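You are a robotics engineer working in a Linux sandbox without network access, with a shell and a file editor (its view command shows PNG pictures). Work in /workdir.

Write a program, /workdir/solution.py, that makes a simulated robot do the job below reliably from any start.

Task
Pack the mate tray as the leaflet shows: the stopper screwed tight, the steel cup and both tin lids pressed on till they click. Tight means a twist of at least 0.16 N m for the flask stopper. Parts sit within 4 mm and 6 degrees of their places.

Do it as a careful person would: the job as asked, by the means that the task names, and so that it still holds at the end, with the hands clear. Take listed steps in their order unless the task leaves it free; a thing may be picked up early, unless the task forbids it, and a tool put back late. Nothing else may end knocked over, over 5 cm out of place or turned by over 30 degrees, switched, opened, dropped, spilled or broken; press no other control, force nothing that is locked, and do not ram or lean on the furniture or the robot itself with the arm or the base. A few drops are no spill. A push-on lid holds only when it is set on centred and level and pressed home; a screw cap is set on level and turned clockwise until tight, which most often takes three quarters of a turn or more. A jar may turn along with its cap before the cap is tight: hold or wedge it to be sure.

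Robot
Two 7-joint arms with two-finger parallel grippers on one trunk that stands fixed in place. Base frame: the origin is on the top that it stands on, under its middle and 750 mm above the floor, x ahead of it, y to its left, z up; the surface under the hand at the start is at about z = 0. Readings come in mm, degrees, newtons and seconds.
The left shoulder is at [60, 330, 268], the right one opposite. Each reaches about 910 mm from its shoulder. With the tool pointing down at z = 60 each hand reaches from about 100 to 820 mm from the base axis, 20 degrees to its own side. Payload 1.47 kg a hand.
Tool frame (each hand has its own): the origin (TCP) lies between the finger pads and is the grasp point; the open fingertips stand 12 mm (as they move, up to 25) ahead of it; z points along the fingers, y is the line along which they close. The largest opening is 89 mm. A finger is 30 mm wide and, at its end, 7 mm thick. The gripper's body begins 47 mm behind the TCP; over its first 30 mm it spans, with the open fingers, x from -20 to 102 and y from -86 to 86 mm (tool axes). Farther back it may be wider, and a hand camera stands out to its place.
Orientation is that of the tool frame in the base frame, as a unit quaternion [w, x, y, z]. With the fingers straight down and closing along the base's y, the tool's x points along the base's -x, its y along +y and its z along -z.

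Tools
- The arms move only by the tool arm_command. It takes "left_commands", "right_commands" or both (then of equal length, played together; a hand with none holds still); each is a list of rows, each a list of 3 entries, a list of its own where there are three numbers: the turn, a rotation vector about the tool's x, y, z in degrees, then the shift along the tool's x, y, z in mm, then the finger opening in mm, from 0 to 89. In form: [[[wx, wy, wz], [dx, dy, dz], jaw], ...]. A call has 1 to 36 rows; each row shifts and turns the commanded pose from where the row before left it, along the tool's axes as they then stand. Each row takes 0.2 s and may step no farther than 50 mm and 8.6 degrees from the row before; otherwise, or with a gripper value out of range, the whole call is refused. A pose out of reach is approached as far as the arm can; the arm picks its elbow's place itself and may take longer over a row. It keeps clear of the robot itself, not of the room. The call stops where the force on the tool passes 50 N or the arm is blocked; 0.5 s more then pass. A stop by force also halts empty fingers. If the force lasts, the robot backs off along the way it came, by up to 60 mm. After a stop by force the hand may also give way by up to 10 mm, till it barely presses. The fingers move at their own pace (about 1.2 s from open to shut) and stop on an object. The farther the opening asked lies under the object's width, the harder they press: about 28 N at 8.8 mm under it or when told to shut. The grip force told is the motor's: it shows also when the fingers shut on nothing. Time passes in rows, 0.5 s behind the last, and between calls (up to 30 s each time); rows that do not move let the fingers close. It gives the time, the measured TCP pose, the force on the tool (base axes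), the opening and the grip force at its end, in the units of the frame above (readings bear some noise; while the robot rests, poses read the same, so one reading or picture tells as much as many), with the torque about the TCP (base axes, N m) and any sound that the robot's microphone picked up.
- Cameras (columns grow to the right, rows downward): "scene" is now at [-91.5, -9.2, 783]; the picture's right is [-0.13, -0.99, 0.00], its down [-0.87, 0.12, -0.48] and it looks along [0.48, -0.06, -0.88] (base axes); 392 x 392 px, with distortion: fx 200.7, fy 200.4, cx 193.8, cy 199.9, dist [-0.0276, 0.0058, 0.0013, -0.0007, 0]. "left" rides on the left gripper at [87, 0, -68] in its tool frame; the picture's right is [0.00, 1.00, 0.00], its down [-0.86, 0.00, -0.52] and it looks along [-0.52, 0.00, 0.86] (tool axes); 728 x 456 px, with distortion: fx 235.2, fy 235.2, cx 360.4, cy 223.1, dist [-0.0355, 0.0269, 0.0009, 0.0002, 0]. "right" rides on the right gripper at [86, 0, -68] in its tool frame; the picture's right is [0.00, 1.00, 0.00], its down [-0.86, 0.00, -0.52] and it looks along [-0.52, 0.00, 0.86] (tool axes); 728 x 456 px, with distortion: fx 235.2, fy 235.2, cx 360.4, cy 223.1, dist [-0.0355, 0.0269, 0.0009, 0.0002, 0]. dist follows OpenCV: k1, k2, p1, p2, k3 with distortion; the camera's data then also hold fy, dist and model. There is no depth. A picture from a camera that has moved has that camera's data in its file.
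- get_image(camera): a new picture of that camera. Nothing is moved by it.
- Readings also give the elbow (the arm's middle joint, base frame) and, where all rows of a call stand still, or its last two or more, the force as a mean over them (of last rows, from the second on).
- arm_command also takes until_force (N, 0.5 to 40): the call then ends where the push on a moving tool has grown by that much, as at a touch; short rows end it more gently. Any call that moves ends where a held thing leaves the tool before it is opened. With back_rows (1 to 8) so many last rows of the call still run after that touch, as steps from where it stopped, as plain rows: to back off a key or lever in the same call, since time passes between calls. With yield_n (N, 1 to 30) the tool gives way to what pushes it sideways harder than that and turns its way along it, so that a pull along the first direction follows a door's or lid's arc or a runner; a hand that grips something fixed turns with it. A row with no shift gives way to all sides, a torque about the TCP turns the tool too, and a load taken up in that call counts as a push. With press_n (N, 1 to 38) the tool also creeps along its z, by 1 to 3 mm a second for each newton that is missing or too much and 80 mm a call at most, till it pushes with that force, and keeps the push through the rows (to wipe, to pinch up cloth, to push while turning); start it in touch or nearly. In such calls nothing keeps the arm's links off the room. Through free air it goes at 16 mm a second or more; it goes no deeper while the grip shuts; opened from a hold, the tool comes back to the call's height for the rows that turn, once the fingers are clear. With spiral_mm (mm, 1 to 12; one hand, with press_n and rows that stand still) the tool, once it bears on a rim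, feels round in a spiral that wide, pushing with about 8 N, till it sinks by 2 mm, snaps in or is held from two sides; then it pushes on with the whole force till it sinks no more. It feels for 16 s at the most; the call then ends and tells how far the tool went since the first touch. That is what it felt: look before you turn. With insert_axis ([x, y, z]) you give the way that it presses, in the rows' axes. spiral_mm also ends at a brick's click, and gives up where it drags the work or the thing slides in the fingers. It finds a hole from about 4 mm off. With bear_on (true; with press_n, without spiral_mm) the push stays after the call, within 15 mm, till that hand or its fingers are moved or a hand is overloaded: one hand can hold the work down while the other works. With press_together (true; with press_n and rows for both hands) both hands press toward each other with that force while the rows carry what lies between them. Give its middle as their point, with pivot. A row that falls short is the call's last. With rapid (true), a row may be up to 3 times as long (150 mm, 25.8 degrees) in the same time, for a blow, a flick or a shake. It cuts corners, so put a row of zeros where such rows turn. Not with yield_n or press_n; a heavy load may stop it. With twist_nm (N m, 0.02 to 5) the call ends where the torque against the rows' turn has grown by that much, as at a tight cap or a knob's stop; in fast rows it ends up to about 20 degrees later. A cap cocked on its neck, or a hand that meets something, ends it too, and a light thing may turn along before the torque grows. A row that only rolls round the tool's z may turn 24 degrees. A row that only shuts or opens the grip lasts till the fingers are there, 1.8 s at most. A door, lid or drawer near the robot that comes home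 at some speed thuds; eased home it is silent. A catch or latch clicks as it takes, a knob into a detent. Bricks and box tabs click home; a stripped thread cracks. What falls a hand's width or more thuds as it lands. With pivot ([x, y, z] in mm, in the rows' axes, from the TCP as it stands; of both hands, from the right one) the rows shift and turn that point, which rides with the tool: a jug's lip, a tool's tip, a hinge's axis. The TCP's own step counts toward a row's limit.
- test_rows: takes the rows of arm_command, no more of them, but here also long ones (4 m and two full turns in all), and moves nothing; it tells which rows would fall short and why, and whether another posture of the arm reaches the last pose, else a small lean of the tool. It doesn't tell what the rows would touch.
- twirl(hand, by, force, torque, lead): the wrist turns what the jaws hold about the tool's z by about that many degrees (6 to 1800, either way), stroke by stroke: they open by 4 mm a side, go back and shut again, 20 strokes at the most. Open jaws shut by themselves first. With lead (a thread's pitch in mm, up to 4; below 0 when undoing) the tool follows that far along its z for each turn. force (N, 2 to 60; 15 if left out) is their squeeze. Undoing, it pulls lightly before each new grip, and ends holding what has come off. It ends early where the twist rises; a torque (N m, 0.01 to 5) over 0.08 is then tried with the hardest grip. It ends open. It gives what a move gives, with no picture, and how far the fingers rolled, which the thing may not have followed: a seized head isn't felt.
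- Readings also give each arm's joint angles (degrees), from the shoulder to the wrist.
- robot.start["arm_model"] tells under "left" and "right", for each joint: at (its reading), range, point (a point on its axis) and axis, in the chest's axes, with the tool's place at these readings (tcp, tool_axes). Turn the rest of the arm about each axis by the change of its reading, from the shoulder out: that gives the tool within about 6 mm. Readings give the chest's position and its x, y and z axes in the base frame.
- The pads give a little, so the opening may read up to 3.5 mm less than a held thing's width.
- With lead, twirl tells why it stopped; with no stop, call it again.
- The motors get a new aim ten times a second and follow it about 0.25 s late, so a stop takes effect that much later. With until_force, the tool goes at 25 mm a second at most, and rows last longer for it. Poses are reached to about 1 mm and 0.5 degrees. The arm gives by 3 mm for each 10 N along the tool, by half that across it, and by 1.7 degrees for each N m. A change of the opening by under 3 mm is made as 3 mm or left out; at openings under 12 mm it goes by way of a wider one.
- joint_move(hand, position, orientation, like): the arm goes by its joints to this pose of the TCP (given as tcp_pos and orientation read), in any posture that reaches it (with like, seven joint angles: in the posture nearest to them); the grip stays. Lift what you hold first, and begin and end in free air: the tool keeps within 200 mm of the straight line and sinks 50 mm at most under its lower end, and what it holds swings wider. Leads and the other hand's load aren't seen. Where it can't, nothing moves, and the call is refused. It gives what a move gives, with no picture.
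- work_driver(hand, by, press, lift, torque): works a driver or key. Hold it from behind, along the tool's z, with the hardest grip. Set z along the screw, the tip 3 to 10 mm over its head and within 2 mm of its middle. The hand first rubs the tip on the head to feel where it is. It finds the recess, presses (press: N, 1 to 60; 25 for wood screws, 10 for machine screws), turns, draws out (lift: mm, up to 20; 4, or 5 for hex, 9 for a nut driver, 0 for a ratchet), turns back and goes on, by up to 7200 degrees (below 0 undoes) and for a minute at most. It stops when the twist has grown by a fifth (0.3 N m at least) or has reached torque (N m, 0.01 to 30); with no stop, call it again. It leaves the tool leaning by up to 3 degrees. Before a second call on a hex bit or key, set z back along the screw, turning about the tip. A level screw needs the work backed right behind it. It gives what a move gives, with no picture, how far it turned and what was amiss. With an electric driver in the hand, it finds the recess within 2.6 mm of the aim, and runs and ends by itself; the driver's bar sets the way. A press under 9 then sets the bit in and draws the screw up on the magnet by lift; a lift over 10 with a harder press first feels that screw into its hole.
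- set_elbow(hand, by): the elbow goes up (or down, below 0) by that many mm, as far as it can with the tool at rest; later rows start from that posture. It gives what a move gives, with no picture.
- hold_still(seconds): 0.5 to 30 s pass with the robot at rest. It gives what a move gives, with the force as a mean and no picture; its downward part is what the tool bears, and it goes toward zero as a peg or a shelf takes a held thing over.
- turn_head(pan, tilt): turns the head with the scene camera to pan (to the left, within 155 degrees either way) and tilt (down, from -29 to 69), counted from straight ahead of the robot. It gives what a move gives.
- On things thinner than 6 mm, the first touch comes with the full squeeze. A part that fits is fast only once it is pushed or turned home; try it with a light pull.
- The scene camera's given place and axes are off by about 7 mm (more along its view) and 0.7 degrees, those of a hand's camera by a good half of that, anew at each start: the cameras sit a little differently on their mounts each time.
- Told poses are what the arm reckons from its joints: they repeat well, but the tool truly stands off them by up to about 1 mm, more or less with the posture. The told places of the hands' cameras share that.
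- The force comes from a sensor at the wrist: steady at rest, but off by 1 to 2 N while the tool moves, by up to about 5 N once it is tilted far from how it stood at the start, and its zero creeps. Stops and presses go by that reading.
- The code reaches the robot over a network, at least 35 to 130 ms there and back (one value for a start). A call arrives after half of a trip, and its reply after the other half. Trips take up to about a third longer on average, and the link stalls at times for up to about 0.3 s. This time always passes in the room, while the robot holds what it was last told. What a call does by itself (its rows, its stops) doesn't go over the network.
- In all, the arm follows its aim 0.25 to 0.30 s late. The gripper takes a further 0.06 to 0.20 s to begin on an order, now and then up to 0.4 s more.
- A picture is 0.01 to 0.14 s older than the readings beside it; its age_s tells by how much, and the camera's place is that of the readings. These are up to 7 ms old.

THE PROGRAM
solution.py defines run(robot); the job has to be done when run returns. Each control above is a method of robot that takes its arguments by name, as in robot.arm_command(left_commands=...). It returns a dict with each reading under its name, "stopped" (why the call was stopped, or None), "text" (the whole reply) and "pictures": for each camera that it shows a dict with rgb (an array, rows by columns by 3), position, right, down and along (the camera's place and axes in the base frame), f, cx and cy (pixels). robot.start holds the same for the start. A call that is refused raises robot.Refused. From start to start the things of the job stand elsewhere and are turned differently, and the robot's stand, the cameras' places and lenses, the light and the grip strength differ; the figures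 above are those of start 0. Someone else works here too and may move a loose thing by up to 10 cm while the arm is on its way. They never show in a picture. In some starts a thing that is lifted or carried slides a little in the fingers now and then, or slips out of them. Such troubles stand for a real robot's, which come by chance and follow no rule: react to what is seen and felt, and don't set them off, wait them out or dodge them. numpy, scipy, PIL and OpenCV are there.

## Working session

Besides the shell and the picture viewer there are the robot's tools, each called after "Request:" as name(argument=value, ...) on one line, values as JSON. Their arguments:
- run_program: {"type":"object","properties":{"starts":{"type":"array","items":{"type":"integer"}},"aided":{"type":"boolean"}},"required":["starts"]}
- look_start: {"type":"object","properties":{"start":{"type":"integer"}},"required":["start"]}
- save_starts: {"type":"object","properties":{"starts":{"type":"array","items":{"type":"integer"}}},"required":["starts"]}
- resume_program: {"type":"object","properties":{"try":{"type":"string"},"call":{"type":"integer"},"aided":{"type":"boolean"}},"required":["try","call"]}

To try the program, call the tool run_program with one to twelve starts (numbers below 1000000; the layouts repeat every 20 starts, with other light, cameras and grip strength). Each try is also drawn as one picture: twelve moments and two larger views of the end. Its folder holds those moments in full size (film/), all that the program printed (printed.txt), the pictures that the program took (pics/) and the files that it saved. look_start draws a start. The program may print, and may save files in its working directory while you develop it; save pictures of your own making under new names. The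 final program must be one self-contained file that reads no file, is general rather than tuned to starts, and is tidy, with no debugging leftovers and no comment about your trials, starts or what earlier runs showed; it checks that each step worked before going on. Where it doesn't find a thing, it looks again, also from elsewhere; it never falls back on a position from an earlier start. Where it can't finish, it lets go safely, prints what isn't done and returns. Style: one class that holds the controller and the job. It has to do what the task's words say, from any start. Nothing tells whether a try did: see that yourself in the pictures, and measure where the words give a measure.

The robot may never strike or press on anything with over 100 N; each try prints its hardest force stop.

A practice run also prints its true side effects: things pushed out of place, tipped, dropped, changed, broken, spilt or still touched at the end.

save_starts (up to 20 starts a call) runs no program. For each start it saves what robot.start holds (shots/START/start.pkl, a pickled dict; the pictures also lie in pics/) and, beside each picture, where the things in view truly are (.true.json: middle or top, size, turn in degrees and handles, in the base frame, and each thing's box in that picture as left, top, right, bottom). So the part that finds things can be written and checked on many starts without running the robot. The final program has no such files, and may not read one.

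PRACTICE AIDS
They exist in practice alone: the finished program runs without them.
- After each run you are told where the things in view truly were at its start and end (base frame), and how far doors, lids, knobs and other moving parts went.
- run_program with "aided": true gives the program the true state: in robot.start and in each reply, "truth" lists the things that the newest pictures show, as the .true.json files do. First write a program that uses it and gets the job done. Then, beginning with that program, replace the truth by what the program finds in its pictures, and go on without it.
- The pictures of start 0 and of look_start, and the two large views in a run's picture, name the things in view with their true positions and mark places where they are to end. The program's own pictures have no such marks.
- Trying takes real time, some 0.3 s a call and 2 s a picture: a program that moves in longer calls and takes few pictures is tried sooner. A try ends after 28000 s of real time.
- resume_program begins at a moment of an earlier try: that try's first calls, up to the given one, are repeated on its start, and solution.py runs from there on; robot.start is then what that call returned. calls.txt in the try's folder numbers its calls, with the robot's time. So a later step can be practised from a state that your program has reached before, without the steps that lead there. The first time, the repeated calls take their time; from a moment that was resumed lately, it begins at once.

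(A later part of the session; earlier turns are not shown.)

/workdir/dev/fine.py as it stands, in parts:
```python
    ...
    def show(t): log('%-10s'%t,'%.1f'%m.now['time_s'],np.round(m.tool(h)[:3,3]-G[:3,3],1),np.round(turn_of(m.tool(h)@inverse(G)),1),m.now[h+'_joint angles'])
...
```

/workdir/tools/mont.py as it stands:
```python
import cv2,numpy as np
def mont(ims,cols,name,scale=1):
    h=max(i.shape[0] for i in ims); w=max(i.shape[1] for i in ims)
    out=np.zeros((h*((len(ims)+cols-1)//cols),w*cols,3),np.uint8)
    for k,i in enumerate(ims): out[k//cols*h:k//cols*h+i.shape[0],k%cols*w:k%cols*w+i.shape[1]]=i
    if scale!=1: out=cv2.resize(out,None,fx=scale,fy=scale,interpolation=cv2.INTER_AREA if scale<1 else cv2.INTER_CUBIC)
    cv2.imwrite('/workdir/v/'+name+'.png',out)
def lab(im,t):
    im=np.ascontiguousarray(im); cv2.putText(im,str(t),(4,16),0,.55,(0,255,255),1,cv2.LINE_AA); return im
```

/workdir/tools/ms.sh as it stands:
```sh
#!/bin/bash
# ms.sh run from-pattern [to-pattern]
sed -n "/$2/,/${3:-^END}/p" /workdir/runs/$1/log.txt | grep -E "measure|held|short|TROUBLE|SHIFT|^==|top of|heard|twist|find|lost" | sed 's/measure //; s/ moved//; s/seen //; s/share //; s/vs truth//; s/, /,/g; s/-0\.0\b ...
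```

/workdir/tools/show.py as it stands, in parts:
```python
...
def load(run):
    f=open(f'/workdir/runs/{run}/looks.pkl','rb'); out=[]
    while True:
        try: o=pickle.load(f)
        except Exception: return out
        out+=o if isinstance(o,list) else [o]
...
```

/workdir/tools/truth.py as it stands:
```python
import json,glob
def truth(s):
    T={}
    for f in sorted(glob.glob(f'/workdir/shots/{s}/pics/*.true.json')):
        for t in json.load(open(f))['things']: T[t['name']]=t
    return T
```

```bash
cd /workdir && W=170 tools/ms.sh 029_start62 "== yerba tin" "== sugar lid" | grep -v held1 | head -90
```

```text
== yerba tin 390.8
  yerba tin look 44 [-2.8,0.2,0,0,0,1.6] 273 0.57  ([-1.9,-2.4,0],2)
  SHIFT yerba tin [465.0,-233.0,44.0] 1.0 -> [465.0,-296.0,44.0] 1.0 tilt 0
  yerba tin look 45 [-1.0,-4.5,0,0,0,-1.5] 263 0.10  ([-2.6,56.1,0],0)
TROUBLE yerba tin the yerba tin isn't where it was expected
  tray look 48 [-1.2,-1.9,0,0,0,0.1] 615 0.70  ([-1.4,0.8,0],1)
  flask look 48 [-3.3,4.7,0,0,0,0] 151 0.69  ([-2.3,4.0,0],0)
  yerba tin look 48 [-4.1,-1.0,0,0,0,2.2] 815 0.08  ([-5.9,59.5,0],4)
  find yerba tin standing look 48 [('0.70 0.41',([0,0.6,0],2)),('0.57 0.40',([0.2,0.2,0],68))]
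  find yerba tin fallen look 48 [('0.67 0.51',([-1.5,-3.0,-4.9],-13)),('0.65 0.40',([-8.9,-14.2,-3.1],-58)),('0.64 0.30',([8.8,-36.0,4.6],-28)),('0.61 0.36',([-13.4,-6.7,
  block look 48 [-1.1,-1.5,0,0,0,0.6] 245 0.66  ([-0.8,-1.0,0],0)
  stand look 48 [1.3,-0.7,0,0,0,0.4] 31 0.58  ([-0.4,-1.6,0],0)
  sugar lid look 48 [-1.2,0.8,0,0,0,0] 174 0.75  ([-0.5,-1.9,0],0)
  yerba lid look 48 [-1.7,0.9,0,0,0,0] 270 0.59  ([-1.2,-0.6,0],0)
  stopper look 48 [-1.7,-0.3,0,0,0,0] 166 0.77  ([-1.6,-1.2,0],0)
  cup look 48 [0,0,0,0,0,0] 0 0.00  ([1.0,-1.0,0],0)
  yerba tin look 49 [-1.0,-1.5,0,0,0,3.1] 275 0.52  ([-0.2,-1.7,-5.0],-10)
  yerba tin look 50 [0.9,2.8,0,0,0,-3.0] 263 0.46  ([-1.5,-4.4,-4.9],-13)
  yerba tin look 51 [3.9,3.5,0,0,0,1.3] 259 0.37  ([-6.0,-7.0,-4.8],-11)
  held0 yerba tin look 52 [0.6,-0.8,0,0.2,1.0,0] 234 0.37  ([-6.4,2.2,-5.2],-12)
  tray look 52 [2.6,1.2,0,0,0,-0.1] 280 0.94  ([-0.3,-1.8,0],0)
  held0 yerba tin look 53 [-0.1,-0.2,0,0.1,-0.1,0] 233 0.36  ([-7.4,3.4,-4.6],-13)
  tray look 53 [0.2,-0.3,0,0,0,-0.1] 217 0.90  ([-0.5,-2.0,0],0)
  short by 30.9 yerba tin False [-0.07,-0.01,0.01]
  held0 yerba tin look 54 [-0.2,0.2,0,0.2,-0.1,0] 234 0.39  ([-7.5,2.9,-5.1],-13)
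  tray look 54 [0.1,-0.1,0,0,0,0] 223 0.90  ([-0.6,-2.1,0],-1)
  short by 30.9 yerba tin False [-0.09,0.02,0.02]
  held0 yerba tin look 55 [0.2,-0.2,0,0.1,0.6,0] 231 0.37  ([-6.3,3.2,-4.7],-13)
  tray look 55 [-0.1,0.1,0,0,0,0] 216 0.88  ([-0.5,-1.9,0],-1)
  short by 30.9 yerba tin False [-0.07,-0.01,0.01]
  held0 yerba tin look 56 [-0.3,0.3,0,0.1,0.1,0] 233 0.39  ([-7.9,3.0,-4.9],-13)
  tray look 56 [0.1,-0.3,0,0,0,0] 219 0.89  ([-0.8,-2.1,0],-1)
  short by 30.7 yerba tin False [-0.09,0.02,0.02]
  held0 yerba tin look 57 [-0.4,-0.4,0,0.2,-0.2,0] 231 0.38  ([-7.9,4.2,-5.0],-13)
  tray look 57 [-0.2,0.1,0,0,0,0] 222 0.88  ([-0.6,-1.8,0],-1)
  short by 30.8 yerba tin False [-0.1,0.05,0.02]
  held0 yerba tin look 58 [-0.4,0.2,0,0.2,-0.2,0] 233 0.37  ([-8.3,3.6,-4.4],-13)
  tray look 58 [0.1,-0.2,0,0,0,0] 221 0.88  ([-0.9,-2.0,0],-1)
  short by 30.6 yerba tin False [-0.1,0.03,0.02]
  held0 yerba tin look 59 [0,-0.2,0,0,1.1,0] 231 0.38  ([-7.6,3.6,-4.3],-13)
  tray look 59 [0,0.2,0,0,0,0] 218 0.91  ([-0.6,-1.9,0],-1)
  short by 30.9 yerba tin False [-0.11,0.07,0.02]
  held0 yerba tin look 60 [0.1,0.1,0,0,0.4,0] 231 0.39  ([-7.2,3.4,-5.2],-13)
  tray look 60 [0,-0.1,0,0,0,0] 221 0.91  ([-0.7,-1.9,0],-1)
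  short by 30.8 yerba tin False [-0.08,-0.01,0.02]
  held0 yerba tin look 61 [-0.3,0,0,0,-0.1,0] 231 0.36  ([-8.5,3.4,-4.9],-13)
  tray look 61 [0,0.1,0,0,0,0] 211 0.90  ([-0.5,-1.9,0],-1)
  short by 30.7 yerba tin False [-0.11,0,0.02]
  held0 yerba tin look 62 [-0.2,0.3,0,0,-0.1,0] 232 0.39  ([-8.8,3.4,-4.6],-13)
  tray look 62 [0.2,-0.2,0,0,0,0] 215 0.91  ([-0.8,-2.1,0],-1)
  short by 30.7 yerba tin False [-0.07,-0.06,0.03]
  held0 yerba tin look 63 [-0.4,-0.4,0,0.1,0.3,0] 231 0.39  ([-8.6,4.0,-4.5],-13)
  tray look 63 [-0.1,0.2,0,0,0,0] 220 0.90  ([-0.6,-2.0,0],-1)
  short by 30.6 yerba tin False [-0.12,-0.02,0.02]
  held0 yerba tin look 64 [0.1,0.2,0,0,0.1,0] 232 0.39  ([-8.7,3.7,-5.1],-13)
  tray look 64 [0,-0.1,0,0,0,0] 224 0.88  ([-0.7,-2.0,0],-1)
  short by 30.4 yerba tin False [-0.14,0.01,0.03]
  held0 yerba tin look 65 [-0.1,0.4,0,0,0.3,0] 230 0.37  ([-8.4,3.7,-5.0],-13)
  tray look 65 [0.1,0.1,0,0,0,0] 229 0.90  ([-0.7,-2.1,0],-1)
  short by 30.8 yerba tin False [-0.15,0.04,0.02]
TROUBLE yerba tin the yerba tin doesn't go into the tray
  tray look 68 [-1.1,-0.5,0,0,0,-0.4] 694 0.52  ([-1.2,-1.0,0],-1)
  flask look 68 [1.9,-2.9,0,0,0,0] 363 0.59  ([-0.4,1.1,0],0)
  block look 68 [0.5,-0.2,0,0,0,-0.2] 157 0.73  ([-0.9,-1.6,0],0)
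  stand look 68 [-2.0,-1.5,0,0,0,-0.4] 57 0.98  ([-1.7,0.6,0],0)
  sugar lid look 68 [0.6,-0.7,0,0,0,0] 225 0.86  ([0.1,-2.7,0],0)
  yerba lid look 68 [0,-0.6,0,0,0,0] 115 0.66  ([-1.2,-1.2,0],0)
  stopper look 68 [-0.1,-0.3,0,0,0,0] 196 0.62  ([-1.7,-1.6,0],0)
  cup look 68 [-1.7,-4.0,0,0,0,0] 38 0.63  ([-0.7,-5.0,0],0)
  held0 yerba tin look 69 [-1.5,-1.0,0,0.1,-1.8,0] 231 0.35  ([-10.3,-7.7,-4.5],-13)
  yerba tin look 70 [-3.9,-1.7,0,0,0,2.5] 274 0.31  ([-4.8,-7.5,0],-11)
TROUBLE yerba tin the yerba tin isn't where it was expected
  tray look 73 [-0.4,1.7,0,0,0,0.8] 526 0.94  ([0.5,-0.7,0],0)
  flask look 73 [2.3,-2.3,0,0,0,0] 581 0.59  ([1.9,-1.2,0],0)
  yerba tin look 73 [-4.6,-4.8,0,0,0,-3.9] 817 0.29  ([-2.6,-5.1,0],-17)
  find yerba tin standing look 73 [('0.70 0.58',([1.4,-1.2,0],-1)),('0.58 0.56',([1.4,-1.3,0],-63))]
  find yerba tin fallen look 73 [('0.64 0.55',([1.8,-1.2,-0.9],19)),('0.61 0.40',([-11.7,-17.5,-3.0],-18)),('0.61 0.42',([-10.1,-12.1,-2.2],-5)),('0.61 0.38',([-16.9,16.6
  block look 73 [2.2,2.3,0,0,0,0.1] 105 0.86  ([2.0,-3.0,0],0)
  stand look 73 [1.3,2.9,0,0,0,0.5] 1055 0.77  ([1.0,-1.1,0],0)
  sugar lid look 73 [2.9,-3.6,0,0,0,0] 123 0.86  ([3.0,-6.3,0],0)
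  yerba lid look 73 [2.8,-1.2,0,0,0,0] 77 0.91  ([1.6,-2.4,0],0)
  stopper look 73 [2.6,0.3,0,0,0,0] 266 0.75  ([0.9,-1.2,0],0)
  cup look 73 [1.4,3.4,0,0,0,0] 156 0.68  ([0.8,-1.6,0],0)
  yerba tin look 74 [-0.7,0.4,0,0,0,2.1] 275 0.67  ([0.8,-0.7,0],1)
  yerba tin look 75 [0.3,-0.3,0,0,0,0.4] 263 0.76  ([1.0,-1.1,0],1)
  yerba tin look 76 [0,-0.3,0,0,0,0.2] 257 0.68  ([0.9,-1.3,0],2)
  held0 yerba tin look 77 [-0.4,1.9,0,-0.1,0.6,0] 223 0.77  ([0.2,-1.6,-0.3],1)
  tray look 77 [0.6,-0.6,0,0,0,-0.3] 240 0.95  ([-0.1,-1.2,0],-1)
  held0 yerba tin look 78 [0.7,-0.3,0,0,-0.1,0] 224 0.79  ([-0.2,-1.6,-0.2],1)
  tray look 78 [0.2,0,0,0,0,0] 205 0.89  ([-0.1,-1.4,0],-1)
```

```bash
cd /workdir && W=250 tools/ms.sh 029_start64 "== blue" | grep -v held1 | head -30;  W=170 tools/ms.sh 029_start72 "== yerba lid" "== flask" | head -40
```

```text
== blue divider 187.4
  blue divider look 25 [-0.1,-0.4,0,0,0,0] 382 0.97  ([0.8,0.4,0],0)
  blue divider look 26 [0,0.1,0,0,0,-0.1] 128 0.99  ([0.8,0.4,0],-1)
  blue divider look 27 [0,-0.2,0,0,0,0.1] 120 0.92  ([0.7,0.3,0],0)
  blue divider look 28 [0,-0.2,0,0,0,-0.1] 118 1.00  ([0.5,0.2,0],-1)
   #112 225.5 arm_c l 5  [404.8,293.5,118.9] F [-0.1,0.2,0] Tz 0.01 o 0 stopped in row 5 (left hand): the held thing left the tool  
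TROUBLE blue divider the left hand fell short: stopped in row 5 (left hand): the held thing left the tool; the commanded pose is now the measured one
  tray look 31 [0.6,-0.3,0,0,0,0] 644 0.98  ([0.5,-0.1,0],0)
  flask look 31 [-0.3,-1.1,0,0,0,0] 294 0.74  ([-0.3,-0.7,0],0)
  sugar tin look 31 [0.3,-0.6,0,0,0,-0.4] 322 0.61  ([0.4,-1.4,0],0)
  yerba tin look 31 [-0.7,0.8,0,0,0,0.3] 415 0.69  ([0.5,-0.7,0],0)
  gourd look 31 [-0.3,0.1,0,0,0,0] 402 0.74  ([0.5,0.2,0],0)
  block look 31 [0,0,0,0,0,0] 0 0.00  ([0.8,0.2,0],0)
  stand look 31 [0.1,0.2,0,0,0,0.2] 1410 0.74  ([0.7,0,0],0)
  sugar lid look 31 [-0.4,-0.1,0,0,0,0] 222 0.91  ([-0.6,-0.4,0],0)
  yerba lid look 31 [-0.3,-0.1,0,0,0,0] 224 0.89  ([-0.4,-0.6,0],0)
  stopper look 31 [-0.3,-0.2,0,0,0,0] 227 0.80  ([0.1,0.6,0],0)
  cup look 31 [-0.1,0.2,0,0,0,0] 148 0.92  ([0.6,0.3,0],0)
  find blue divider fallen look 31 [('0.69 0.97',([0.7,0.6,45.8],0)),('0.67 0.97',([0.5,0.3,-0.2],0)),('0.61 0.65',([5.4,-12.0,-0.1],0)),('0.60 0.97',([0.5,0.4,-0.2],0))]
TROUBLE blue divider neither hand can fetch the blue divider
  tray look 34 [0.1,0,0,0,0,0.1] 630 0.98  ([0.5,-0.2,0],0)
  flask look 34 [-0.2,0.3,0,0,0,0] 298 0.78  ([-0.5,-0.5,0],0)
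  sugar tin look 34 [-0.1,0.4,0,0,0,-0.4] 524 0.68  ([0.7,-1.1,0],-1)
  yerba tin look 34 [-0.1,-0.1,0,0,0,0.2] 325 0.71  ([0.7,-0.8,0],0)
  gourd look 34 [0,0,0,0,0,0] 414 0.73  ([0.5,0.2,0],0)
  block look 34 [0,0,0,0,0,0] 0 0.00  ([0.8,0.2,0],0)
  stand look 34 [-0.2,0,0,0,0,0] 1039 0.80  ([0.6,0.2,0],0)
  sugar lid look 34 [0.2,-0.1,0,0,0,0] 222 0.91  ([-0.4,-0.5,0],0)
  yerba lid look 34 [0.1,0,0,0,0,0] 224 0.91  ([-0.3,-0.6,0],0)
  stopper look 34 [-0.1,0,0,0,0,0] 276 0.81  ([-0.1,0.7,0],0)
== yerba lid 491.2
  yerba lid look 58 [-0.8,-1.7,0,0,0,0] 112 0.46  ([-1.8,-1.8,0],0)
  yerba lid look 59 [2.0,0.4,0,0,0,0] 111 0.61  ([0.2,-1.4,0],0)
  yerba lid look 60 [0.1,0.5,0,0,0,0] 80 0.64  ([0.3,-0.8,0],0)
  held0 yerba lid look 61 [0.4,0.3,0,0,-0.4,0] 78 0.72  ([0,-0.1,-0.1],0)
  held1 yerba lid look 61 [0.8,0.3,-0.8,0,0,0] 78 0.77  ([0.5,0.3,0.7],0)
  yerba tin look 61 [0.4,-0.5,0,0,0,0.5] 220 0.64  ([0.8,0.3,0],1)
  held0 yerba lid look 62 [-0.5,-0.5,0,0,0.1,0] 78 0.54  ([-0.3,0,-0.3],0)
  held1 yerba lid look 62 [7.5,0,-0.6,0,-16.2,0] 76 0.71  ([0,-0.5,1.3],0)
  yerba tin look 62 [0.6,0.8,0,0,0,-1.1] 101 0.62  ([1.3,1.2,0],0)
  short by 5.4 yerba lid False [0,0.08,0.04]
  held0 yerba lid look 63 [-0.3,-0.7,0,0.1,-1.8,0] 73 0.49  ([1.5,2.6,1.0],'tilt 2/8')
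  held1 yerba lid look 63 [1.3,-0.6,3.4,0,-9.6,0] 67 0.60  ([2.1,2.9,-2.7],'tilt 9/8')
  yerba tin look 63 [-1.4,-1.2,0,0,0,2.0] 55 0.69  ([0.1,-0.3,0],2)
  short by 5.6 yerba lid False [-0.04,0.04,0.02]
  held0 yerba lid look 64 [-0.1,0.2,0,0.1,-0.4,0] 72 0.60  ([2.0,2.3,0.9],'tilt 1/9')
  held1 yerba lid look 64 [1.5,0.2,1.9,0,-6.4,0] 68 0.68  ([2.6,2.7,-1.1],'tilt 7/9')
  yerba tin look 64 [-0.8,-2.8,0,0,0,6.4] 21 0.90  ([-0.1,-3.2,0],8)
TROUBLE yerba lid the yerba lid can't be put in as it is held
  tray look 67 [0,-0.2,0,0,0,-0.2] 779 0.87  ([-0.1,0.3,0],0)
  flask look 67 [-0.1,0,0,0,0,0] 63 0.76  ([-1.1,2.4,0],0)
  block look 67 [0,-0.1,0,0,0,-0.4] 153 0.78  ([-0.3,0.1,0],-1)
  stand look 67 [0.4,0.2,0,0,0,0] 1016 0.80  ([0.2,0.3,0],0)
  stopper look 67 [0,-0.1,0,0,0,0] 218 0.72  ([-0.3,0.7,0],0)
  cup look 67 [0.2,0.1,0,0,0,0] 124 0.55  ([0.4,0.8,0],0)
  held0 yerba lid look 68 [1.5,0.9,0,0,-4.6,0] 71 0.68  ([-2.3,-1.6,0.8],'tilt 5/10')
  held1 yerba lid look 68 [-0.8,0.9,6.0,0,-6.0,0] 69 0.67  ([-1.9,-1.2,-5.8],'tilt 6/10')
  SHIFT yerba lid [181.0,-48.0,20.0] -16.0 -> [180.0,-50.0,14.0] -14.0 tilt 0
  yerba lid look 69 [2.3,0.9,0,0,0,0] 112 0.51  ([-2.0,-1.4,0],0)
  yerba lid look 70 [-1.8,-1.5,0,0,0,0] 111 0.47  ([-0.7,0.5,0],0)
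  yerba lid look 71 [-0.1,0.4,0,0,0,0] 78 0.85  ([-0.5,0.1,0],0)
  held0 yerba lid look 72 [0.2,-0.4,0,0,-0.8,0] 78 0.73  ([-0.2,0.3,-0.1],0)
  held1 yerba lid look 72 [0.5,-0.4,-0.7,0,-0.1,0] 79 0.75  ([0.2,0.8,0.6],0)
  yerba tin look 72 [0.1,1.2,0,0,0,1.6] 230 0.57  ([0.3,0.7,0],1)
  held0 yerba lid look 73 [-0.1,0.2,0,-0.1,0.8,0] 79 0.72  ([0.3,0.3,0.7],0)
  held1 yerba lid look 73 [1.2,0.2,-2.0,0,-0.8,0] 78 0.76  ([0.6,0.7,2.7],0)
  yerba tin look 73 [-0.1,0,0,0,0,0] 108 0.49  ([0.2,0.7,0],1)
  short by 1.6 yerba lid True [-0.01,0,0]
  yerba lid look 74 [1.1,1.2,0,0,0,0] 82 0.77  ([-0.6,-0.7,-1.0],0)
  top of yerba lid 2.0
```

```bash
cd /workdir && sed -n '/== pale/,/== gourd/p' runs/029_start68/log.txt | cut -c1-200 | grep -v held1 | head -60
```

```text
== pale divider 102.4
KEEP pale divider call 54
  PLAN pale divider right cost 8.6 lean 15 grip 15 [209. 252.   6.]
   #55 135.5 joint l   [324.8, 655.7, 279.9] F [-0.1, 0.0, 0.2] Tz 0.01 o 89.0   [-49, -11, -2, 120, -1, 71, 60]
   #56 138.5 joint l   [-191.9, 690.7, 334.9] F [0.0, -0.1, 0.3] Tz 0.02 o 89.0   [-120, -8, -4, 108, -1, 80, 0]
   #57 142.5 joint r   [508.7, -536.7, 284.8] F [-0.1, 0.3, 0.1] Tz 0.01 o 89.0   [-33, 3, 9, 104, -1, 73, 1]
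   #58 146.2 joint r   [194.5, 193.4, 224.7] F [-0.2, 0.2, 0.2] Tz 0.01 o 89.0   [73, 14, 3, 101, -1, 66, 0]
   #61 150.6 joint r   [195.7, 193.5, 224.8] F [-0.1, 0.1, 0.3] Tz 0.01 o 89.0   [76, 14, -1, 100, 0, 66, 120]
   #64 157.6 joint r   [150.2, 18.5, 319.6] F [-0.2, 0.3, -0.2] Tz 0.01 o 89.0   [76, -23, 0, 124, 0, 79, -120]
   #65 159.8 joint r   [189.7, 173.7, 290.1] F [0.2, 0.1, 0.1] Tz 0.01 o 89.0   [74, 8, 1, 97, 0, 75, -120]
  measure pale divider look 16 moved [0.8, 0.3, -0.0, -0.0, -0.0, -0.4] seen 390 share 0.81 vs truth ([0.9, -0.6, -0.0], 0)
   #68 167.4 joint r   [150.4, 18.0, 320.0] F [-0.2, 0.2, -0.1] Tz 0.04 o 89.0   [67, -34, 3, 137, 10, 65, 146]
   #69 169.2 joint r   [210.4, 249.7, 224.4] F [-0.1, 0.6, 0.2] Tz 0.06 o 89.0   [70, 16, 4, 102, 8, 50, 148]
  measure pale divider look 17 moved [-0.0, -0.3, -0.0, -0.0, 0.0, -0.0] seen 128 share 0.98 vs truth ([0.6, -0.7, -0.0], 0)
   #72 175.1 arm_c r 21 {'until_force': 5} [210.3, 248.8, 120.8] F [-0.3, 0.2, 0.0] Tz 0.05 o 22.1   
  measure pale divider look 18 moved [0.0, -0.7, 0.0, 0.0, -0.0, 0.1] seen 119 share 0.93 vs truth ([-0.1, -0.8, -0.0], 0)
   #75 177.1 joint r   [209.3, 248.8, 121.1] F [-0.2, 0.4, 0.0] Tz 0.05 o 22.1   [72, 23, 2, 110, 11, 35, 145]
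   #76 180.1 arm_c r 12 {'until_force': 5} [209.3, 248.9, 61.8] F [0.2, 0.4, 0.0] Tz 0.06 o 22.1   
  measure pale divider look 19 moved [-0.0, 0.3, 0.0, 0.0, -0.0, -0.2] seen 118 share 0.84 vs truth ([0.1, -0.8, -0.0], 0)
  SHIFT blue divider [249.0, 260.0, 29.0] -79.0 -> [245.0, 259.0, 29.0] -80.0 tilt 6
   #79 182.7 arm_c r 1  [209.1, 248.6, 61.5] F [-0.3, 0.3, 0.1] Tz 0.04 o 3.8   
   #80 184.3 arm_c r 5  [209.2, 248.8, 121.1] F [-0.2, 0.3, -0.3] Tz 0.03 o 3.8   
   #81 186.6 arm_c r 4  [209.1, 248.1, 255.5] F [-0.2, 0.3, -0.1] Tz 0.05 o 3.8   
   #82 188.7 joint r   [271.1, 237.8, 253.5] F [0.1, 0.3, -0.2] Tz 0.03 o 3.8   [58, 27, 8, 78, 12, 76, 86]
   #83 190.6 joint r   [334.3, 207.7, 253.2] F [0.2, 0.2, 0.2] Tz 0.0 o 3.8   [57, 44, 7, 48, 3, 101, 30]
   #84 192.4 joint r   [391.3, 162.1, 255.6] F [0.4, -0.2, -0.1] Tz -0.03 o 3.8   [57, 40, 3, 54, -8, 100, -25]
  held0 pale divider look 20 moved [-1.3, 0.0, 0.0, 0.2, -0.6, 0.0] seen 67 share 0.88 vs truth ([0.2, -1.3, 0.2], 0)
  measure tray look 20 moved [0.3, -0.2, 0.0, -0.0, 0.0, -0.1] seen 287 share 0.98 vs truth ([-0.3, -0.7, 0.0], 0)
   #87 200.3 arm_c r 30 {'until_force': 5} [413.1, 197.2, 110.7] F [0.2, 0.0, 0.4] Tz -0.02 o 3.8   
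  held0 pale divider look 21 moved [-0.3, 0.2, 0.0, 0.1, 0.2, 0.0] seen 65 share 0.92 vs truth ([0.8, -1.2, 0.8], 0)
  measure tray look 21 moved [0.1, 0.6, -0.0, 0.0, -0.0, 0.1] seen 331 share 0.96 vs truth ([0.3, -0.8, 0.0], 0)
   #90 202.4 joint r   [414.8, 196.2, 103.8] F [0.3, 0.1, 0.3] Tz -0.02 o 3.8   [57, 54, 4, 56, -9, 84, -23]
   #91 205.0 arm_c r 10 {'until_force': 5, 'yield_n': 1} [414.5, 196.3, 91.2] F [0.2, 0.2, 0.1] Tz -0.02 o 3.8   
   #92 208.0 arm_c r 18 {'until_force': 3} [414.3, 195.9, 63.5] F [0.4, -0.1, 1.2] Tz -0.01 o 3.8 stopped in row 12 (right hand): touch  
  short by 0.4 pale divider True [-0.03, 0.04, -0.01]
   #93 209.2 arm_c r 3  [414.2, 195.9, 63.4] F [1.0, 0.6, 10.7] Tz 0.01 o 3.8   
   #94 210.4 arm_c r 3  [414.3, 195.9, 63.5] F [0.3, -0.3, 0.9] Tz 0.01 o 3.8   
   #95 211.4 arm_c r 1  [414.3, 195.9, 63.4] F [0.5, 0.1, 0.4] Tz -0.02 o 12.8   
   #96 212.9 arm_c r 4  [413.6, 196.1, 124.5] F [0.4, 0.3, 0.3] Tz -0.04 o 12.8   
  measure pale divider look 22 moved [0.0, 0.6, 0.0, 0.0, -0.0, -0.3] seen 91 share 0.78 vs truth ([0.3, -0.9, 0.0], 0)
== blue divider 213.9
KEEP blue divider call 98
  PLAN blue divider right cost 7.5 lean 0 grip 0 [249. 260.   6.]
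   #99 217.7 arm_c r 3  [401.7, 179.1, 225.0] F [-0.2, -0.3, -0.2] Tz -0.02 o 12.8   
   #100 219.6 joint r   [230.1, 203.0, 224.9] F [0.1, 0.1, -0.1] Tz 0.01 o 12.8   [70, 17, 3, 95, -1, 67, 1]
   #103 224.0 joint r   [248.6, 259.7, 224.3] F [-0.2, 0.4, 0.4] Tz 0.02 o 12.8   [72, 30, 0, 76, 0, 73, 120]
   #106 230.9 joint r   [169.3, 12.9, 319.2] F [-0.1, 0.2, -0.1] Tz 0.02 o 12.8   [73, -23, 0, 125, 0, 78, -120]
   #107 232.7 joint r   [230.6, 202.7, 224.5] F [0.2, 0.1, 0.3] Tz 0.01 o 12.8   [71, 17, 1, 95, -1, 67, -120]
  measure blue divider look 25 moved [1.0, -6.3, -0.0, 0.0, -0.0, -0.9] seen 404 share 0.81 vs truth ([-2.3, -1.4, 0.0], 'tilt 0/6')
   #110 240.3 joint r   [173.0, 11.8, 319.3] F [0.0, 0.2, 0.1] Tz 0.01 o 12.8   [67, -24, 4, 125, 2, 78, 150]
   #111 242.8 joint r   [246.9, 234.3, 225.9] F [-0.1, 0.1, 0.2] Tz 0.01 o 12.8   [71, 24, 1, 85, 0, 71, 152]
  measure blue divider look 26 moved [0.0, -0.2, -0.0, -0.0, 0.0, -0.0] seen 128 share 0.70 vs truth ([-2.4, -1.5, 0.0], 'tilt 0/6')
   #114 249.0 arm_c r 22 {'until_force': 5} [246.6, 234.7, 119.6] F [0.1, 0.3, 0.2] Tz 0.01 o 22.1   
  measure blue divider look 27 moved [0.0, -0.3, 0.0, 0.0, -0.0, 0.2] seen 119 share 0.63 vs truth ([-2.7, -1.5, 0.0], 'tilt 0/6')
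   #117 251.1 joint r   [246.7, 234.5, 118.8] F [-0.2, 0.3, 0.2] Tz 0.02 o 22.1   [71, 30, 1, 94, -1, 56, 152]
   #118 254.1 arm_c r 12 {'until_force': 5} [246.6, 234.4, 59.2] F [0.0, 0.0, 0.2] Tz 0.02 o 22.1   
  measure blue divider look 28 moved [-0.0, -0.3, 0.0, 0.0, -0.0, -0.2] seen 119 share 0.74 vs truth ([-3.0, -1.6, 0.0], 'tilt 0/6')
  SHIFT blue divider [245.0, 259.0, 29.0] -80.0 -> [241.0, 258.0, 29.0] -80.0 tilt 0
  SHIFT stand [227.0, 255.0, 9.0] -80.0 -> [221.0, 254.0, 9.0] -80.0 tilt 0
   #121 256.6 arm_c r 1  [246.6, 234.3, 59.4] F [-0.1, 0.0, 0.3] Tz 0.01 o 3.8   
```

```bash
cd /workdir && W=200 tools/ms.sh 029_start70 "== blue" "== gourd" | grep -v held1 | head -80
```

```text
== blue divider 200.5
  blue divider look 25 [0.3,-0.3,0,0,0,0.1] 399 0.92  ([-0.3,-0.4,0],0)
  blue divider look 26 [0,0.2,0,0,0,0.1] 128 0.96  ([-0.1,-0.5,0],0)
  blue divider look 27 [0,-0.4,0,0,0,0] 120 0.99  ([-0.6,-0.4,0],0)
  blue divider look 28 [0,-0.2,0,0,0,0] 118 1.00  ([-0.8,-0.4,0],0)
  held0 blue divider look 29 [-2.2,0.8,0,0.1,-2.3,0] 50 0.88  ([-3.2,-0.6,0.1],0)
  tray look 29 [0.5,0,0,0,0,-0.1] 390 0.88  ([-0.8,-0.5,0],0)
  held0 blue divider look 30 [1.8,0.1,-0.1,0,-0.3,0] 52 0.90  ([-0.6,-0.8,2.7],0)
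  tray look 30 [0.2,0.5,0,0,0,0.1] 320 0.96  ([-0.4,-0.7,0],0)
  short by 31.1 blue divider False [0.01,0.03,0.01]
  held0 blue divider look 31 [0.1,0.2,0,0,0,0] 52 0.90  ([-0.7,-0.3,4.2],0)
  tray look 31 [-0.9,1.0,0,0,0,-0.2] 321 0.96  ([-0.3,-0.8,0],0)
  short by 12.1 blue divider False [-0.04,0.05,0.1]
  held0 blue divider look 32 [0.4,-0.2,0,0,-1.4,0] 52 0.92  ([-0.8,-0.5,3.9],0)
  tray look 32 [-0.6,-1.0,0,0,0,0.2] 324 0.92  ([-1.3,-0.1,0],0)
  short by 29.3 blue divider False [0.01,0.02,-0.03]
  held0 blue divider look 33 [0.5,-0.2,0,0,-0.3,0] 52 0.92  ([-0.2,-0.3,2.1],'tilt 0/4')
  tray look 33 [-0.6,1.4,0,0,0,-0.2] 324 0.92  ([0.1,-0.6,0],0)
  short by 40.9 blue divider False [-0.02,0.06,-0.01]
  held0 blue divider look 34 [-1.3,0.1,0,0,-1.6,0] 52 0.85  ([-1.7,0,2.2],'tilt 2/4')
  tray look 34 [0,0,0,0,0,0] 324 0.95  ([0.1,-0.6,0],0)
  short by 31.1 blue divider False [-0.04,-0.04,0.07]
  held0 blue divider look 35 [0.2,-0.2,0,0,-1.4,0] 52 0.85  ([-2.6,-0.2,2.7],'tilt 1/6')
  tray look 35 [-0.2,-0.4,0,0,0,0] 319 0.91  ([-0.2,-0.4,0],0)
  short by 29.8 blue divider False [0.01,0.01,0.02]
  held0 blue divider look 36 [0.2,0.4,0,0,-1.4,0] 52 0.85  ([-2.4,-0.2,3.5],'tilt 1/8')
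  tray look 36 [0.1,-0.1,0,0,0,0] 323 0.89  ([-0.3,-0.5,0],0)
  short by 28.8 blue divider False [-0.03,-0.02,0.02]
TROUBLE blue divider the blue divider doesn't go into the tray
  tray look 39 [-0.1,0.5,0,0,0,-0.1] 1056 0.94  ([0.2,-0.4,0],0)
  flask look 39 [-0.7,-0.2,0,0,0,0] 233 0.61  ([-1.4,0.5,0],0)
  sugar tin look 39 [0.8,-2.1,0,0,0,1.7] 357 0.44  ([0.8,-1.2,0],1)
  yerba tin look 39 [-0.2,0.3,0,0,0,1.1] 350 0.55  ([-0.1,-0.3,0],1)
  gourd look 39 [-0.8,1.6,0,0,0,0] 0 0.00  ([-1.6,1.8,0],0)
  block look 39 [0.3,0.3,0,0,0,0.2] 163 0.92  ([-0.5,-0.3,0],0)
  stand look 39 [0.1,-0.2,0,0,0,0.2] 597 0.79  ([-0.2,-0.4,0],0)
  sugar lid look 39 [0.4,-0.2,0,0,0,0] 100 0.66  ([-0.6,-0.8,0],0)
  yerba lid look 39 [0.3,-0.7,0,0,0,0] 135 0.70  ([-1.0,-0.9,0],0)
  stopper look 39 [0.3,-0.2,0,0,0,0] 172 0.87  ([-0.4,-0.3,0],0)
  cup look 39 [0.9,-0.5,0,0,0,0] 207 0.70  ([0.3,-0.5,0],0)
  held0 blue divider look 40 [-1.9,-0.8,0,0.1,1.1,0] 50 0.74  ([-0.1,-5.1,2.1],'tilt 1/9')
  stand look 40 [-1.0,-0.2,0,0,0,0] 394 0.79  ([-0.2,0.6,0],0)
  held0 blue divider look 41 [3.3,0.1,-0.1,0,2.7,0] 52 0.90  ([-0.2,-0.5,1.5],'tilt 3/8')
  stand look 41 [1.3,0.4,0,0,0,-0.3] 211 0.72  ([0,-0.7,0],0)
  short by 6.4 blue divider False [-0.08,0.06,-0.01]
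  held0 blue divider look 42 [-3.6,-0.1,0.2,0.1,1.1,0] 50 0.92  ([-0.2,-3.2,1.1],'tilt 1/5')
  stand look 42 [0,-0.3,0,0,0,-0.2] 241 0.76  ([-0.3,-0.7,0],-1)
  short by 4.3 blue divider True [-0.13,0.05,-0.01]
  blue divider look 45 [0.3,-0.1,0,0,0,0.1] 400 0.89  ([-0.3,0.3,0],-1)
  blue divider look 46 [0,-0.1,0,0,0,0.1] 128 0.96  ([-0.2,0.3,0],0)
  blue divider look 47 [0,0.1,0,0,0,-0.1] 120 0.97  ([-0.3,0.3,0],-1)
  blue divider look 48 [0,0.3,0,0,0,0] 118 0.91  ([-0.5,0.3,0],0)
   #240 426.4 arm_c l 5  [259.4,62.3,119.2] F [0.4,0,0.2] Tz 0 o 0 stopped in row 5 (left hand): the held thing left the tool  
TROUBLE blue divider the left hand fell short: stopped in row 5 (left hand): the held thing left the tool; the commanded pose is now the measured one
  tray look 51 [-0.1,-0.8,0,0,0,0.1] 644 0.90  ([-0.6,-0.2,0],0)
  flask look 51 [0.9,-0.4,0,0,0,0] 550 0.75  ([-0.6,0.1,0],0)
  sugar tin look 51 [-1.2,0.9,0,0,0,-0.7] 582 0.61  ([-0.7,-1.3,0],0)
  yerba tin look 51 [0.8,0.8,0,0,0,-1.5] 522 0.50  ([-0.4,-1.4,0],0)
  gourd look 51 [0.2,-0.5,0,0,0,0] 356 0.59  ([-0.6,-0.3,0],0)
  block look 51 [0.8,-1.6,0,0,0,-1.5] 0 0.00  ([-2.0,-1.3,0],-2)
  stand look 51 [-0.2,-0.7,0,0,0,0.1] 1392 0.68  ([-1.0,-0.4,0],0)
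  sugar lid look 51 [-0.1,-2.0,0,0,0,0] 44 0.95  ([-0.7,-2.7,0],0)
  yerba lid look 51 [0,0.1,0,0,0,0] 115 0.75  ([-1.0,-0.8,0],0)
  stopper look 51 [0,-0.7,0,0,0,0] 203 0.74  ([-0.4,-1.0,0],0)
  cup look 51 [-1.0,0.5,0,0,0,0] 143 0.66  ([-0.7,0.1,0],0)
  find blue divider fallen look 51 [('0.70 0.88',([-0.4,0,45.3],0)),('0.69 0.91',([0,-0.5,-0.7],0)),('0.63 0.61',([0.7,10.1,45.5],0)),('0.57 0.09',([229.1,58.3,20.9],-72))]
  blue divider look 54 [0.2,0.5,0,0,0,0] 415 0.94  ([-0.5,-0.3,-0.7],0)
  blue divider look 55 [0,-0.2,0,0,0,-0.1] 102 0.98  ([-0.3,-0.3,-0.7],0)
  blue divider look 56 [0,-0.3,0,0,0,0] 98 0.98  ([0,-0.3,-0.7],0)
  blue divider look 57 [0,-0.1,0,0,0,0] 90 0.97  ([0.1,-0.3,-0.7],0)
  held0 blue divider look 58 [-0.9,-0.1,0,0,-1.1,0] 54 0.96  ([-1.8,-0.1,-0.8],0)
  tray look 58 [-0.2,0.2,0,0,0,0] 369 0.91  ([-0.4,-0.1,0],0)
  held0 blue divider look 59 [0.6,-0.1,0,0,0.9,0] 54 0.98  ([0.5,0.2,1.3],0)
  tray look 59 [0.1,0,0,0,0,0] 355 0.97  ([-0.4,-0.2,0],0)
  short by -0.2 blue divider True [0.01,0,0]
  blue divider look 60 [0,0.2,0,0,0,0.1] 94 0.91  ([-0.9,0,0],0)
== gourd 517.6
```

```bash
cd /workdir && sed -n '/== straw/,/^END/p' runs/029_start70/log.txt | grep -E "held|short|SLIDE|TROUBLE|measure (straw|tray)|find|PLAN|left the tool|KEEP" | sed 's/measure //; s/ moved//; s/seen //; s/share //; s/vs truth//; s/, /,/g; s/-0\.0\b/0/g; s/\b0\.0\b/0/g'| cut -c1-150 | awk 'NR<=32 || NR>66' | head -85
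```

```text
KEEP straw call 645
  PLAN straw right cost 1.2 lean 0 grip 0 [ 324. -330.    6.]
  straw look 118 [-0.8,-1.2,0,0,0,0] 98 0.51  ([-1.1,0,0],1)
  straw look 119 [0.2,0.6,0,0,0,0] 98 0.63  ([-0.4,-0.1,0],1)
  straw look 120 [1.5,-0.6,0,0,0,0] 100 0.53  ([-0.9,-1.7,0],1)
  held0 straw look 121 [-1.3,0.8,0,0.2,-0.7,0] 105 0.71  ([-0.4,1.7,-0.1],0)
  held1 straw look 121 [7.5,0.7,-8.8,0.2,-3.4,0] 106 0.83  ([-0.5,-2.0,8.9],0)
  tray look 121 [0.4,0,0,0,0,-0.1] 213 0.92  ([-1.4,-0.3,0],0)
  held0 straw look 122 [-0.7,0.4,0,0.1,0.5,0] 101 0.64  ([-1.4,0.6,-0.8],8)
  held1 straw look 122 [8.1,0.5,-8.6,0.1,-2.3,0] 98 0.84  ([-1.5,-2.9,8.0],8)
  tray look 122 [-0.5,0,0,0,0,0.1] 136 0.93  ([-1.4,0.2,0],0)
  short by 23.6 straw False [0.06,-0.09,0.01]
  held0 straw look 123 [1.0,0.1,0,0,1.8,0] 101 0.82  ([-1.7,-6.7,8.7],'tilt 2/5')
  held1 straw look 123 [5.0,0.1,-4.0,0.1,0.4,0] 102 0.75  ([-1.8,-10.0,12.7],'tilt 0/5')
  tray look 123 [0,-0.2,0,0,0,0.1] 129 0.78  ([-1.6,0.2,0],0)
  short by 21.0 straw False [0,-0.11,0]
  held0 straw look 124 [0.6,-0.1,0,0,0.9,0] 98 0.86  ([-1.6,-7.8,8.6],'tilt 1/4')
  held1 straw look 124 [-2.2,-0.1,3.0,0,1.9,0] 99 0.86  ([-1.5,-5.4,5.6],'tilt 2/4')
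  tray look 124 [0.1,0.3,0,0,0,-0.1] 132 0.89  ([-1.2,0.1,0],0)
  SLIDE straw [ 3.   1.1 -1.1] tilt 5 call 684
  short by 24.5 straw False [0.07,-0.17,0.01]
  held0 straw look 125 [-0.1,-0.3,0,0.3,1.6,0] 100 0.84  ([-0.8,-7.6,8.6],'tilt 2/5')
  held1 straw look 125 [-3.5,-0.8,10.2,0,-15.4,0] 97 0.51  ([-0.2,1.8,-3.6],'tilt 15/5')
  tray look 125 [-0.4,-0.1,0,0,0,0.1] 131 0.88  ([-1.3,0.5,0],0)
  short by 26.9 straw False [0,-0.2,-0.01]
  held0 straw look 126 [0.2,-0.1,0,0,2.3,0] 102 0.88  ([-1.2,-7.0,8.8],'tilt 2/6')
  held1 straw look 126 [-4.5,-0.1,5.1,0,4.2,0] 104 0.89  ([-1.1,-2.8,4.2],'tilt 4/6')
  tray look 126 [0,-0.1,0,0,0,-0.2] 138 0.91  ([-1.4,0.5,0],0)
  short by 26.8 straw False [0.01,-0.21,-0.02]
  held0 straw look 127 [0.9,0.1,0,0,2.2,0] 101 0.87  ([-0.9,-8.6,8.7],'tilt 2/6')
  held1 straw look 127 [-3.5,0,5.1,-0.1,4.0,0] 102 0.88  ([-0.8,-4.5,4.2],'tilt 4/6')
  tray look 127 [-0.1,-0.1,0,0,0,0] 138 0.92  ([-1.5,0.6,0],0)
  SLIDE straw [164.1 -81.2 236.4] tilt 90 call 786
   #786 1333.0 joint r   [322.0,-287.2,307.5] F [-0.3,-0.1,0.7] Tz 0 o 0 stopped (right hand): the held thing left the tool {'heard': 'thud'} [0,-35,3
TROUBLE straw the right arm was stopped: stopped (right hand): the held thing left the tool; the commanded pose is now the measured one
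KEEP recover786 call 786
  tray look 140 [-0.3,0.1,0,0,0,0.1] 550 0.91  ([-0.7,1.1,0],0)
  find straw fallen look 140 [('0.81 0.20',([-101.2,50.7,140.0],'tilt 149/90')),('0.81 0.12',([-87.7,18.4,60.3],'tilt 68/90')),('0.81 0.26',([-126.9,4
  find straw fallen look 140 [('0.81 0.22',([-113.6,66.1,78.3],'tilt 89/90')),('0.81 0.15',([-126.6,52.6,73.3],'tilt 91/90')),('0.81 0.28',([-113.1,65
  find straw fallen look 148 [('0.88 0.27',([-97.5,35.4,93.4],'tilt 1/90')),('0.87 0.27',([-97.4,48.5,81.9],'tilt 15/90')),('0.87 0.33',([-99.0,37.4,8
  PLAN straw right cost 3.1 lean 1 grip 0 [ 370. -237.   14.]
  straw look 149 [2.1,-0.5,0,0,0,-1.0] 49 0.47  ([-100.4,35.9,86.0],'tilt 1/90')
  straw look 150 [0.1,-0.3,0,0,-0.1,-4.2] 49 0.51  ([-100.6,36.1,86.0],'tilt 1/90')
  straw look 151 [1.2,0.7,0,0,-0.1,-3.6] 61 0.51  ([-100.6,34.9,86.0],'tilt 1/90')
  SLIDE straw [ -2.4   1.6 125.3] tilt 90 call 841
  SLIDE straw [ 92.5 -26.2  -2.2] tilt 90 call 842
  held0 straw look 152 [2.3,0.7,0,-0.1,-3.2,0] 109 0.45  ([-164.1,40.3,272.4],'tilt 3/90')
  held1 straw look 152 [8.4,0,-6.6,-0.5,-5.1,0] 108 0.54  ([-161.2,36.0,279.1],'tilt 5/90')
  tray look 152 [0.6,-0.3,0,0,0,0] 214 0.89  ([-1.0,0.6,0],0)
  SLIDE straw [  -7.1   -0.3 -139.2] tilt 90 call 845
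  held0 straw look 153 [0.6,-0.4,0,0,-0.2,0] 110 0.47  ([-164.2,40.5,127.4],'tilt 0/90')
  held1 straw look 153 [-7.6,-0.5,-1.2,0.1,7.7,0] 111 0.41  ([-166.2,44.5,128.9],'tilt 8/90')
  tray look 153 [-0.1,0,0,0,0,0.1] 138 0.92  ([-1.0,0.7,0],0)
  SLIDE straw [ 0.1  1.2 -4.7] tilt 90 call 848
  SLIDE straw [-0.4 -0.4 -3.5] tilt 90 call 850
  SLIDE straw [ 0.4 -0.   3. ] tilt 90 call 851
  short by 40.1 straw False [0.01,-0.09,0]
  SLIDE straw [-0.6  0.7  8.5] tilt 90 call 853
  held0 straw look 154 [0.2,0.2,0,0.1,0.3,0] 108 0.44  ([-164.1,40.6,128.5],'tilt 0/90')
  held1 straw look 154 [-8.0,-0.4,-1.4,-0.1,8.0,0] 111 0.43  ([-165.8,44.9,130.2],'tilt 8/90')
  tray look 154 [0.2,0,0,0,0,-0.1] 141 0.92  ([-0.9,-0.5,0],0)
  SLIDE straw [ 0.5 -1.3 -9.1] tilt 90 call 856
  SLIDE straw [  1.7   0.6 -35.3] tilt 90 call 857
  short by 5.6 straw True [0.02,-0.08,0]
  straw look 155 [0.3,0.6,0,0,0,0] 95 0.31  ([-163.3,40.6,80.5],'tilt 0/90')
TROUBLE straw the straw isn't where it was expected
KEEP recover863 call 863
  tray look 158 [-0.3,0.3,0,0,0,-0.1] 435 0.75  ([-0.6,-0.3,0],0)
  straw look 158 [-2.3,-1.9,0,0,0,0] 285 0.24  ([-165.6,43.6,80.5],'tilt 0/90')
  find straw fallen look 158 [('0.81 0.13',([-170.8,10.7,73.1],'tilt 76/90')),('0.81 0.22',([-176.1,44.7,53.0],'tilt 27/90')),('0.81 0.23',([-165.8,76
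  find straw fallen look 158 [('0.81 0.15',([-164.2,13.8,62.2],'tilt 63/90')),('0.81 0.17',([-153.1,26.1,54.4],'tilt 57/90')),('0.81 0.15',([-186.0,30
  find straw fallen look 166 [('0.68 0.42',([153.2,581.0,66.8],'tilt 146/90')),('0.68 0.39',([151.3,580.5,70.2],'tilt 149/90')),('0.68 0.33',([152.6,5
TROUBLE straw neither hand can fetch the straw
KEEP recover905 call 905
  tray look 169 [-0.1,-0.1,0,0,0,0] 552 0.73  ([-0.7,-0.1,0],0)
  straw look 169 [0,0,0,0,0,0] 0 0.00  ([154.0,593.6,60.0],'tilt 100/90')
TROUBLE straw neither hand can fetch the straw
KEEP recover916 call 916
  tray look 172 [0,0,0,0,0,0] 553 0.75  ([-0.6,-0.1,0],-1)
  straw look 172 [0,0,0,0,0,0] 0 0.00  ([154.0,593.6,60.0],'tilt 100/90')
TROUBLE straw neither hand can fetch the straw
```

```bash
cd /workdir && cat tools/base.py && cat > tools/t_held.py <<'E'
exec(open('/workdir/tools/show.py').read())
import glob,collections
def seqs(run):
    Ls=load(run); out=[]; 
    for i,L in enumerate(Ls):
        if L['held'] and i and not Ls[i-1]['held'] and i+1<len(Ls) and Ls[i+1]['held'] and L['held'].get('seat') is not None and L['tool'][2,3]>Ls[i+1]['tool'][2,3]-1: out.append((run,i,Ls[i-3:i+2]))
    return out
if __name__=='__main__':
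    S=[]
    for r in sorted(glob.glob('/workdir/runs/02[79]_*')): S+=seqs(r.split('/')[-1])
    print(len(S)); pickle.dump(S,open('/workdir/runs/held.pkl','wb'))
E
python tools/t_held.py; ls -la runs/held.pkl; df -h /workdir | tail -1
```

```text
import sys,pickle,glob,time; sys.path.insert(0,'/workdir/tools')
open('/tmp/all.py','w').write(''.join(open(f).read() for f in sorted(glob.glob('/workdir/src/[0-9]*.py')))); exec(compile(''.join(open(f).read() for f in sorted(glob.glob('/workdir/src/[0-9]*.py'))),'/tmp/all.py','exec'))
from truth import truth
from mont import mont,lab
NAMES={'mate tray':'tray','small gourd':'gourd','small yerba tin':'yerba tin','small sugar tin':'sugar tin','small flask':'flask','steel straw':'straw','straw brush':'brush','yerba tin lid':'yerba lid','sugar tin lid':'sugar lid','flask stopper':'stopper','steel cup':'cup','drilled block':'block','divider stand':'stand','cracker box':'carton'}
def poses(things):
    out={}
    for t in things:
        T=pose(*t['centre'][:2],t['foot_top_z'][0],0,0,t['yaw']); n=NAMES.get(t['name'],t['name'])
        out[n]=T@pose(0,1) if n=='straw' else T
    return out
149
-rw-r--r-- 1 agent agent 334682568 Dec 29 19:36 runs/held.pkl
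/dev/vda        252G  5.0G   77G   7% /
```

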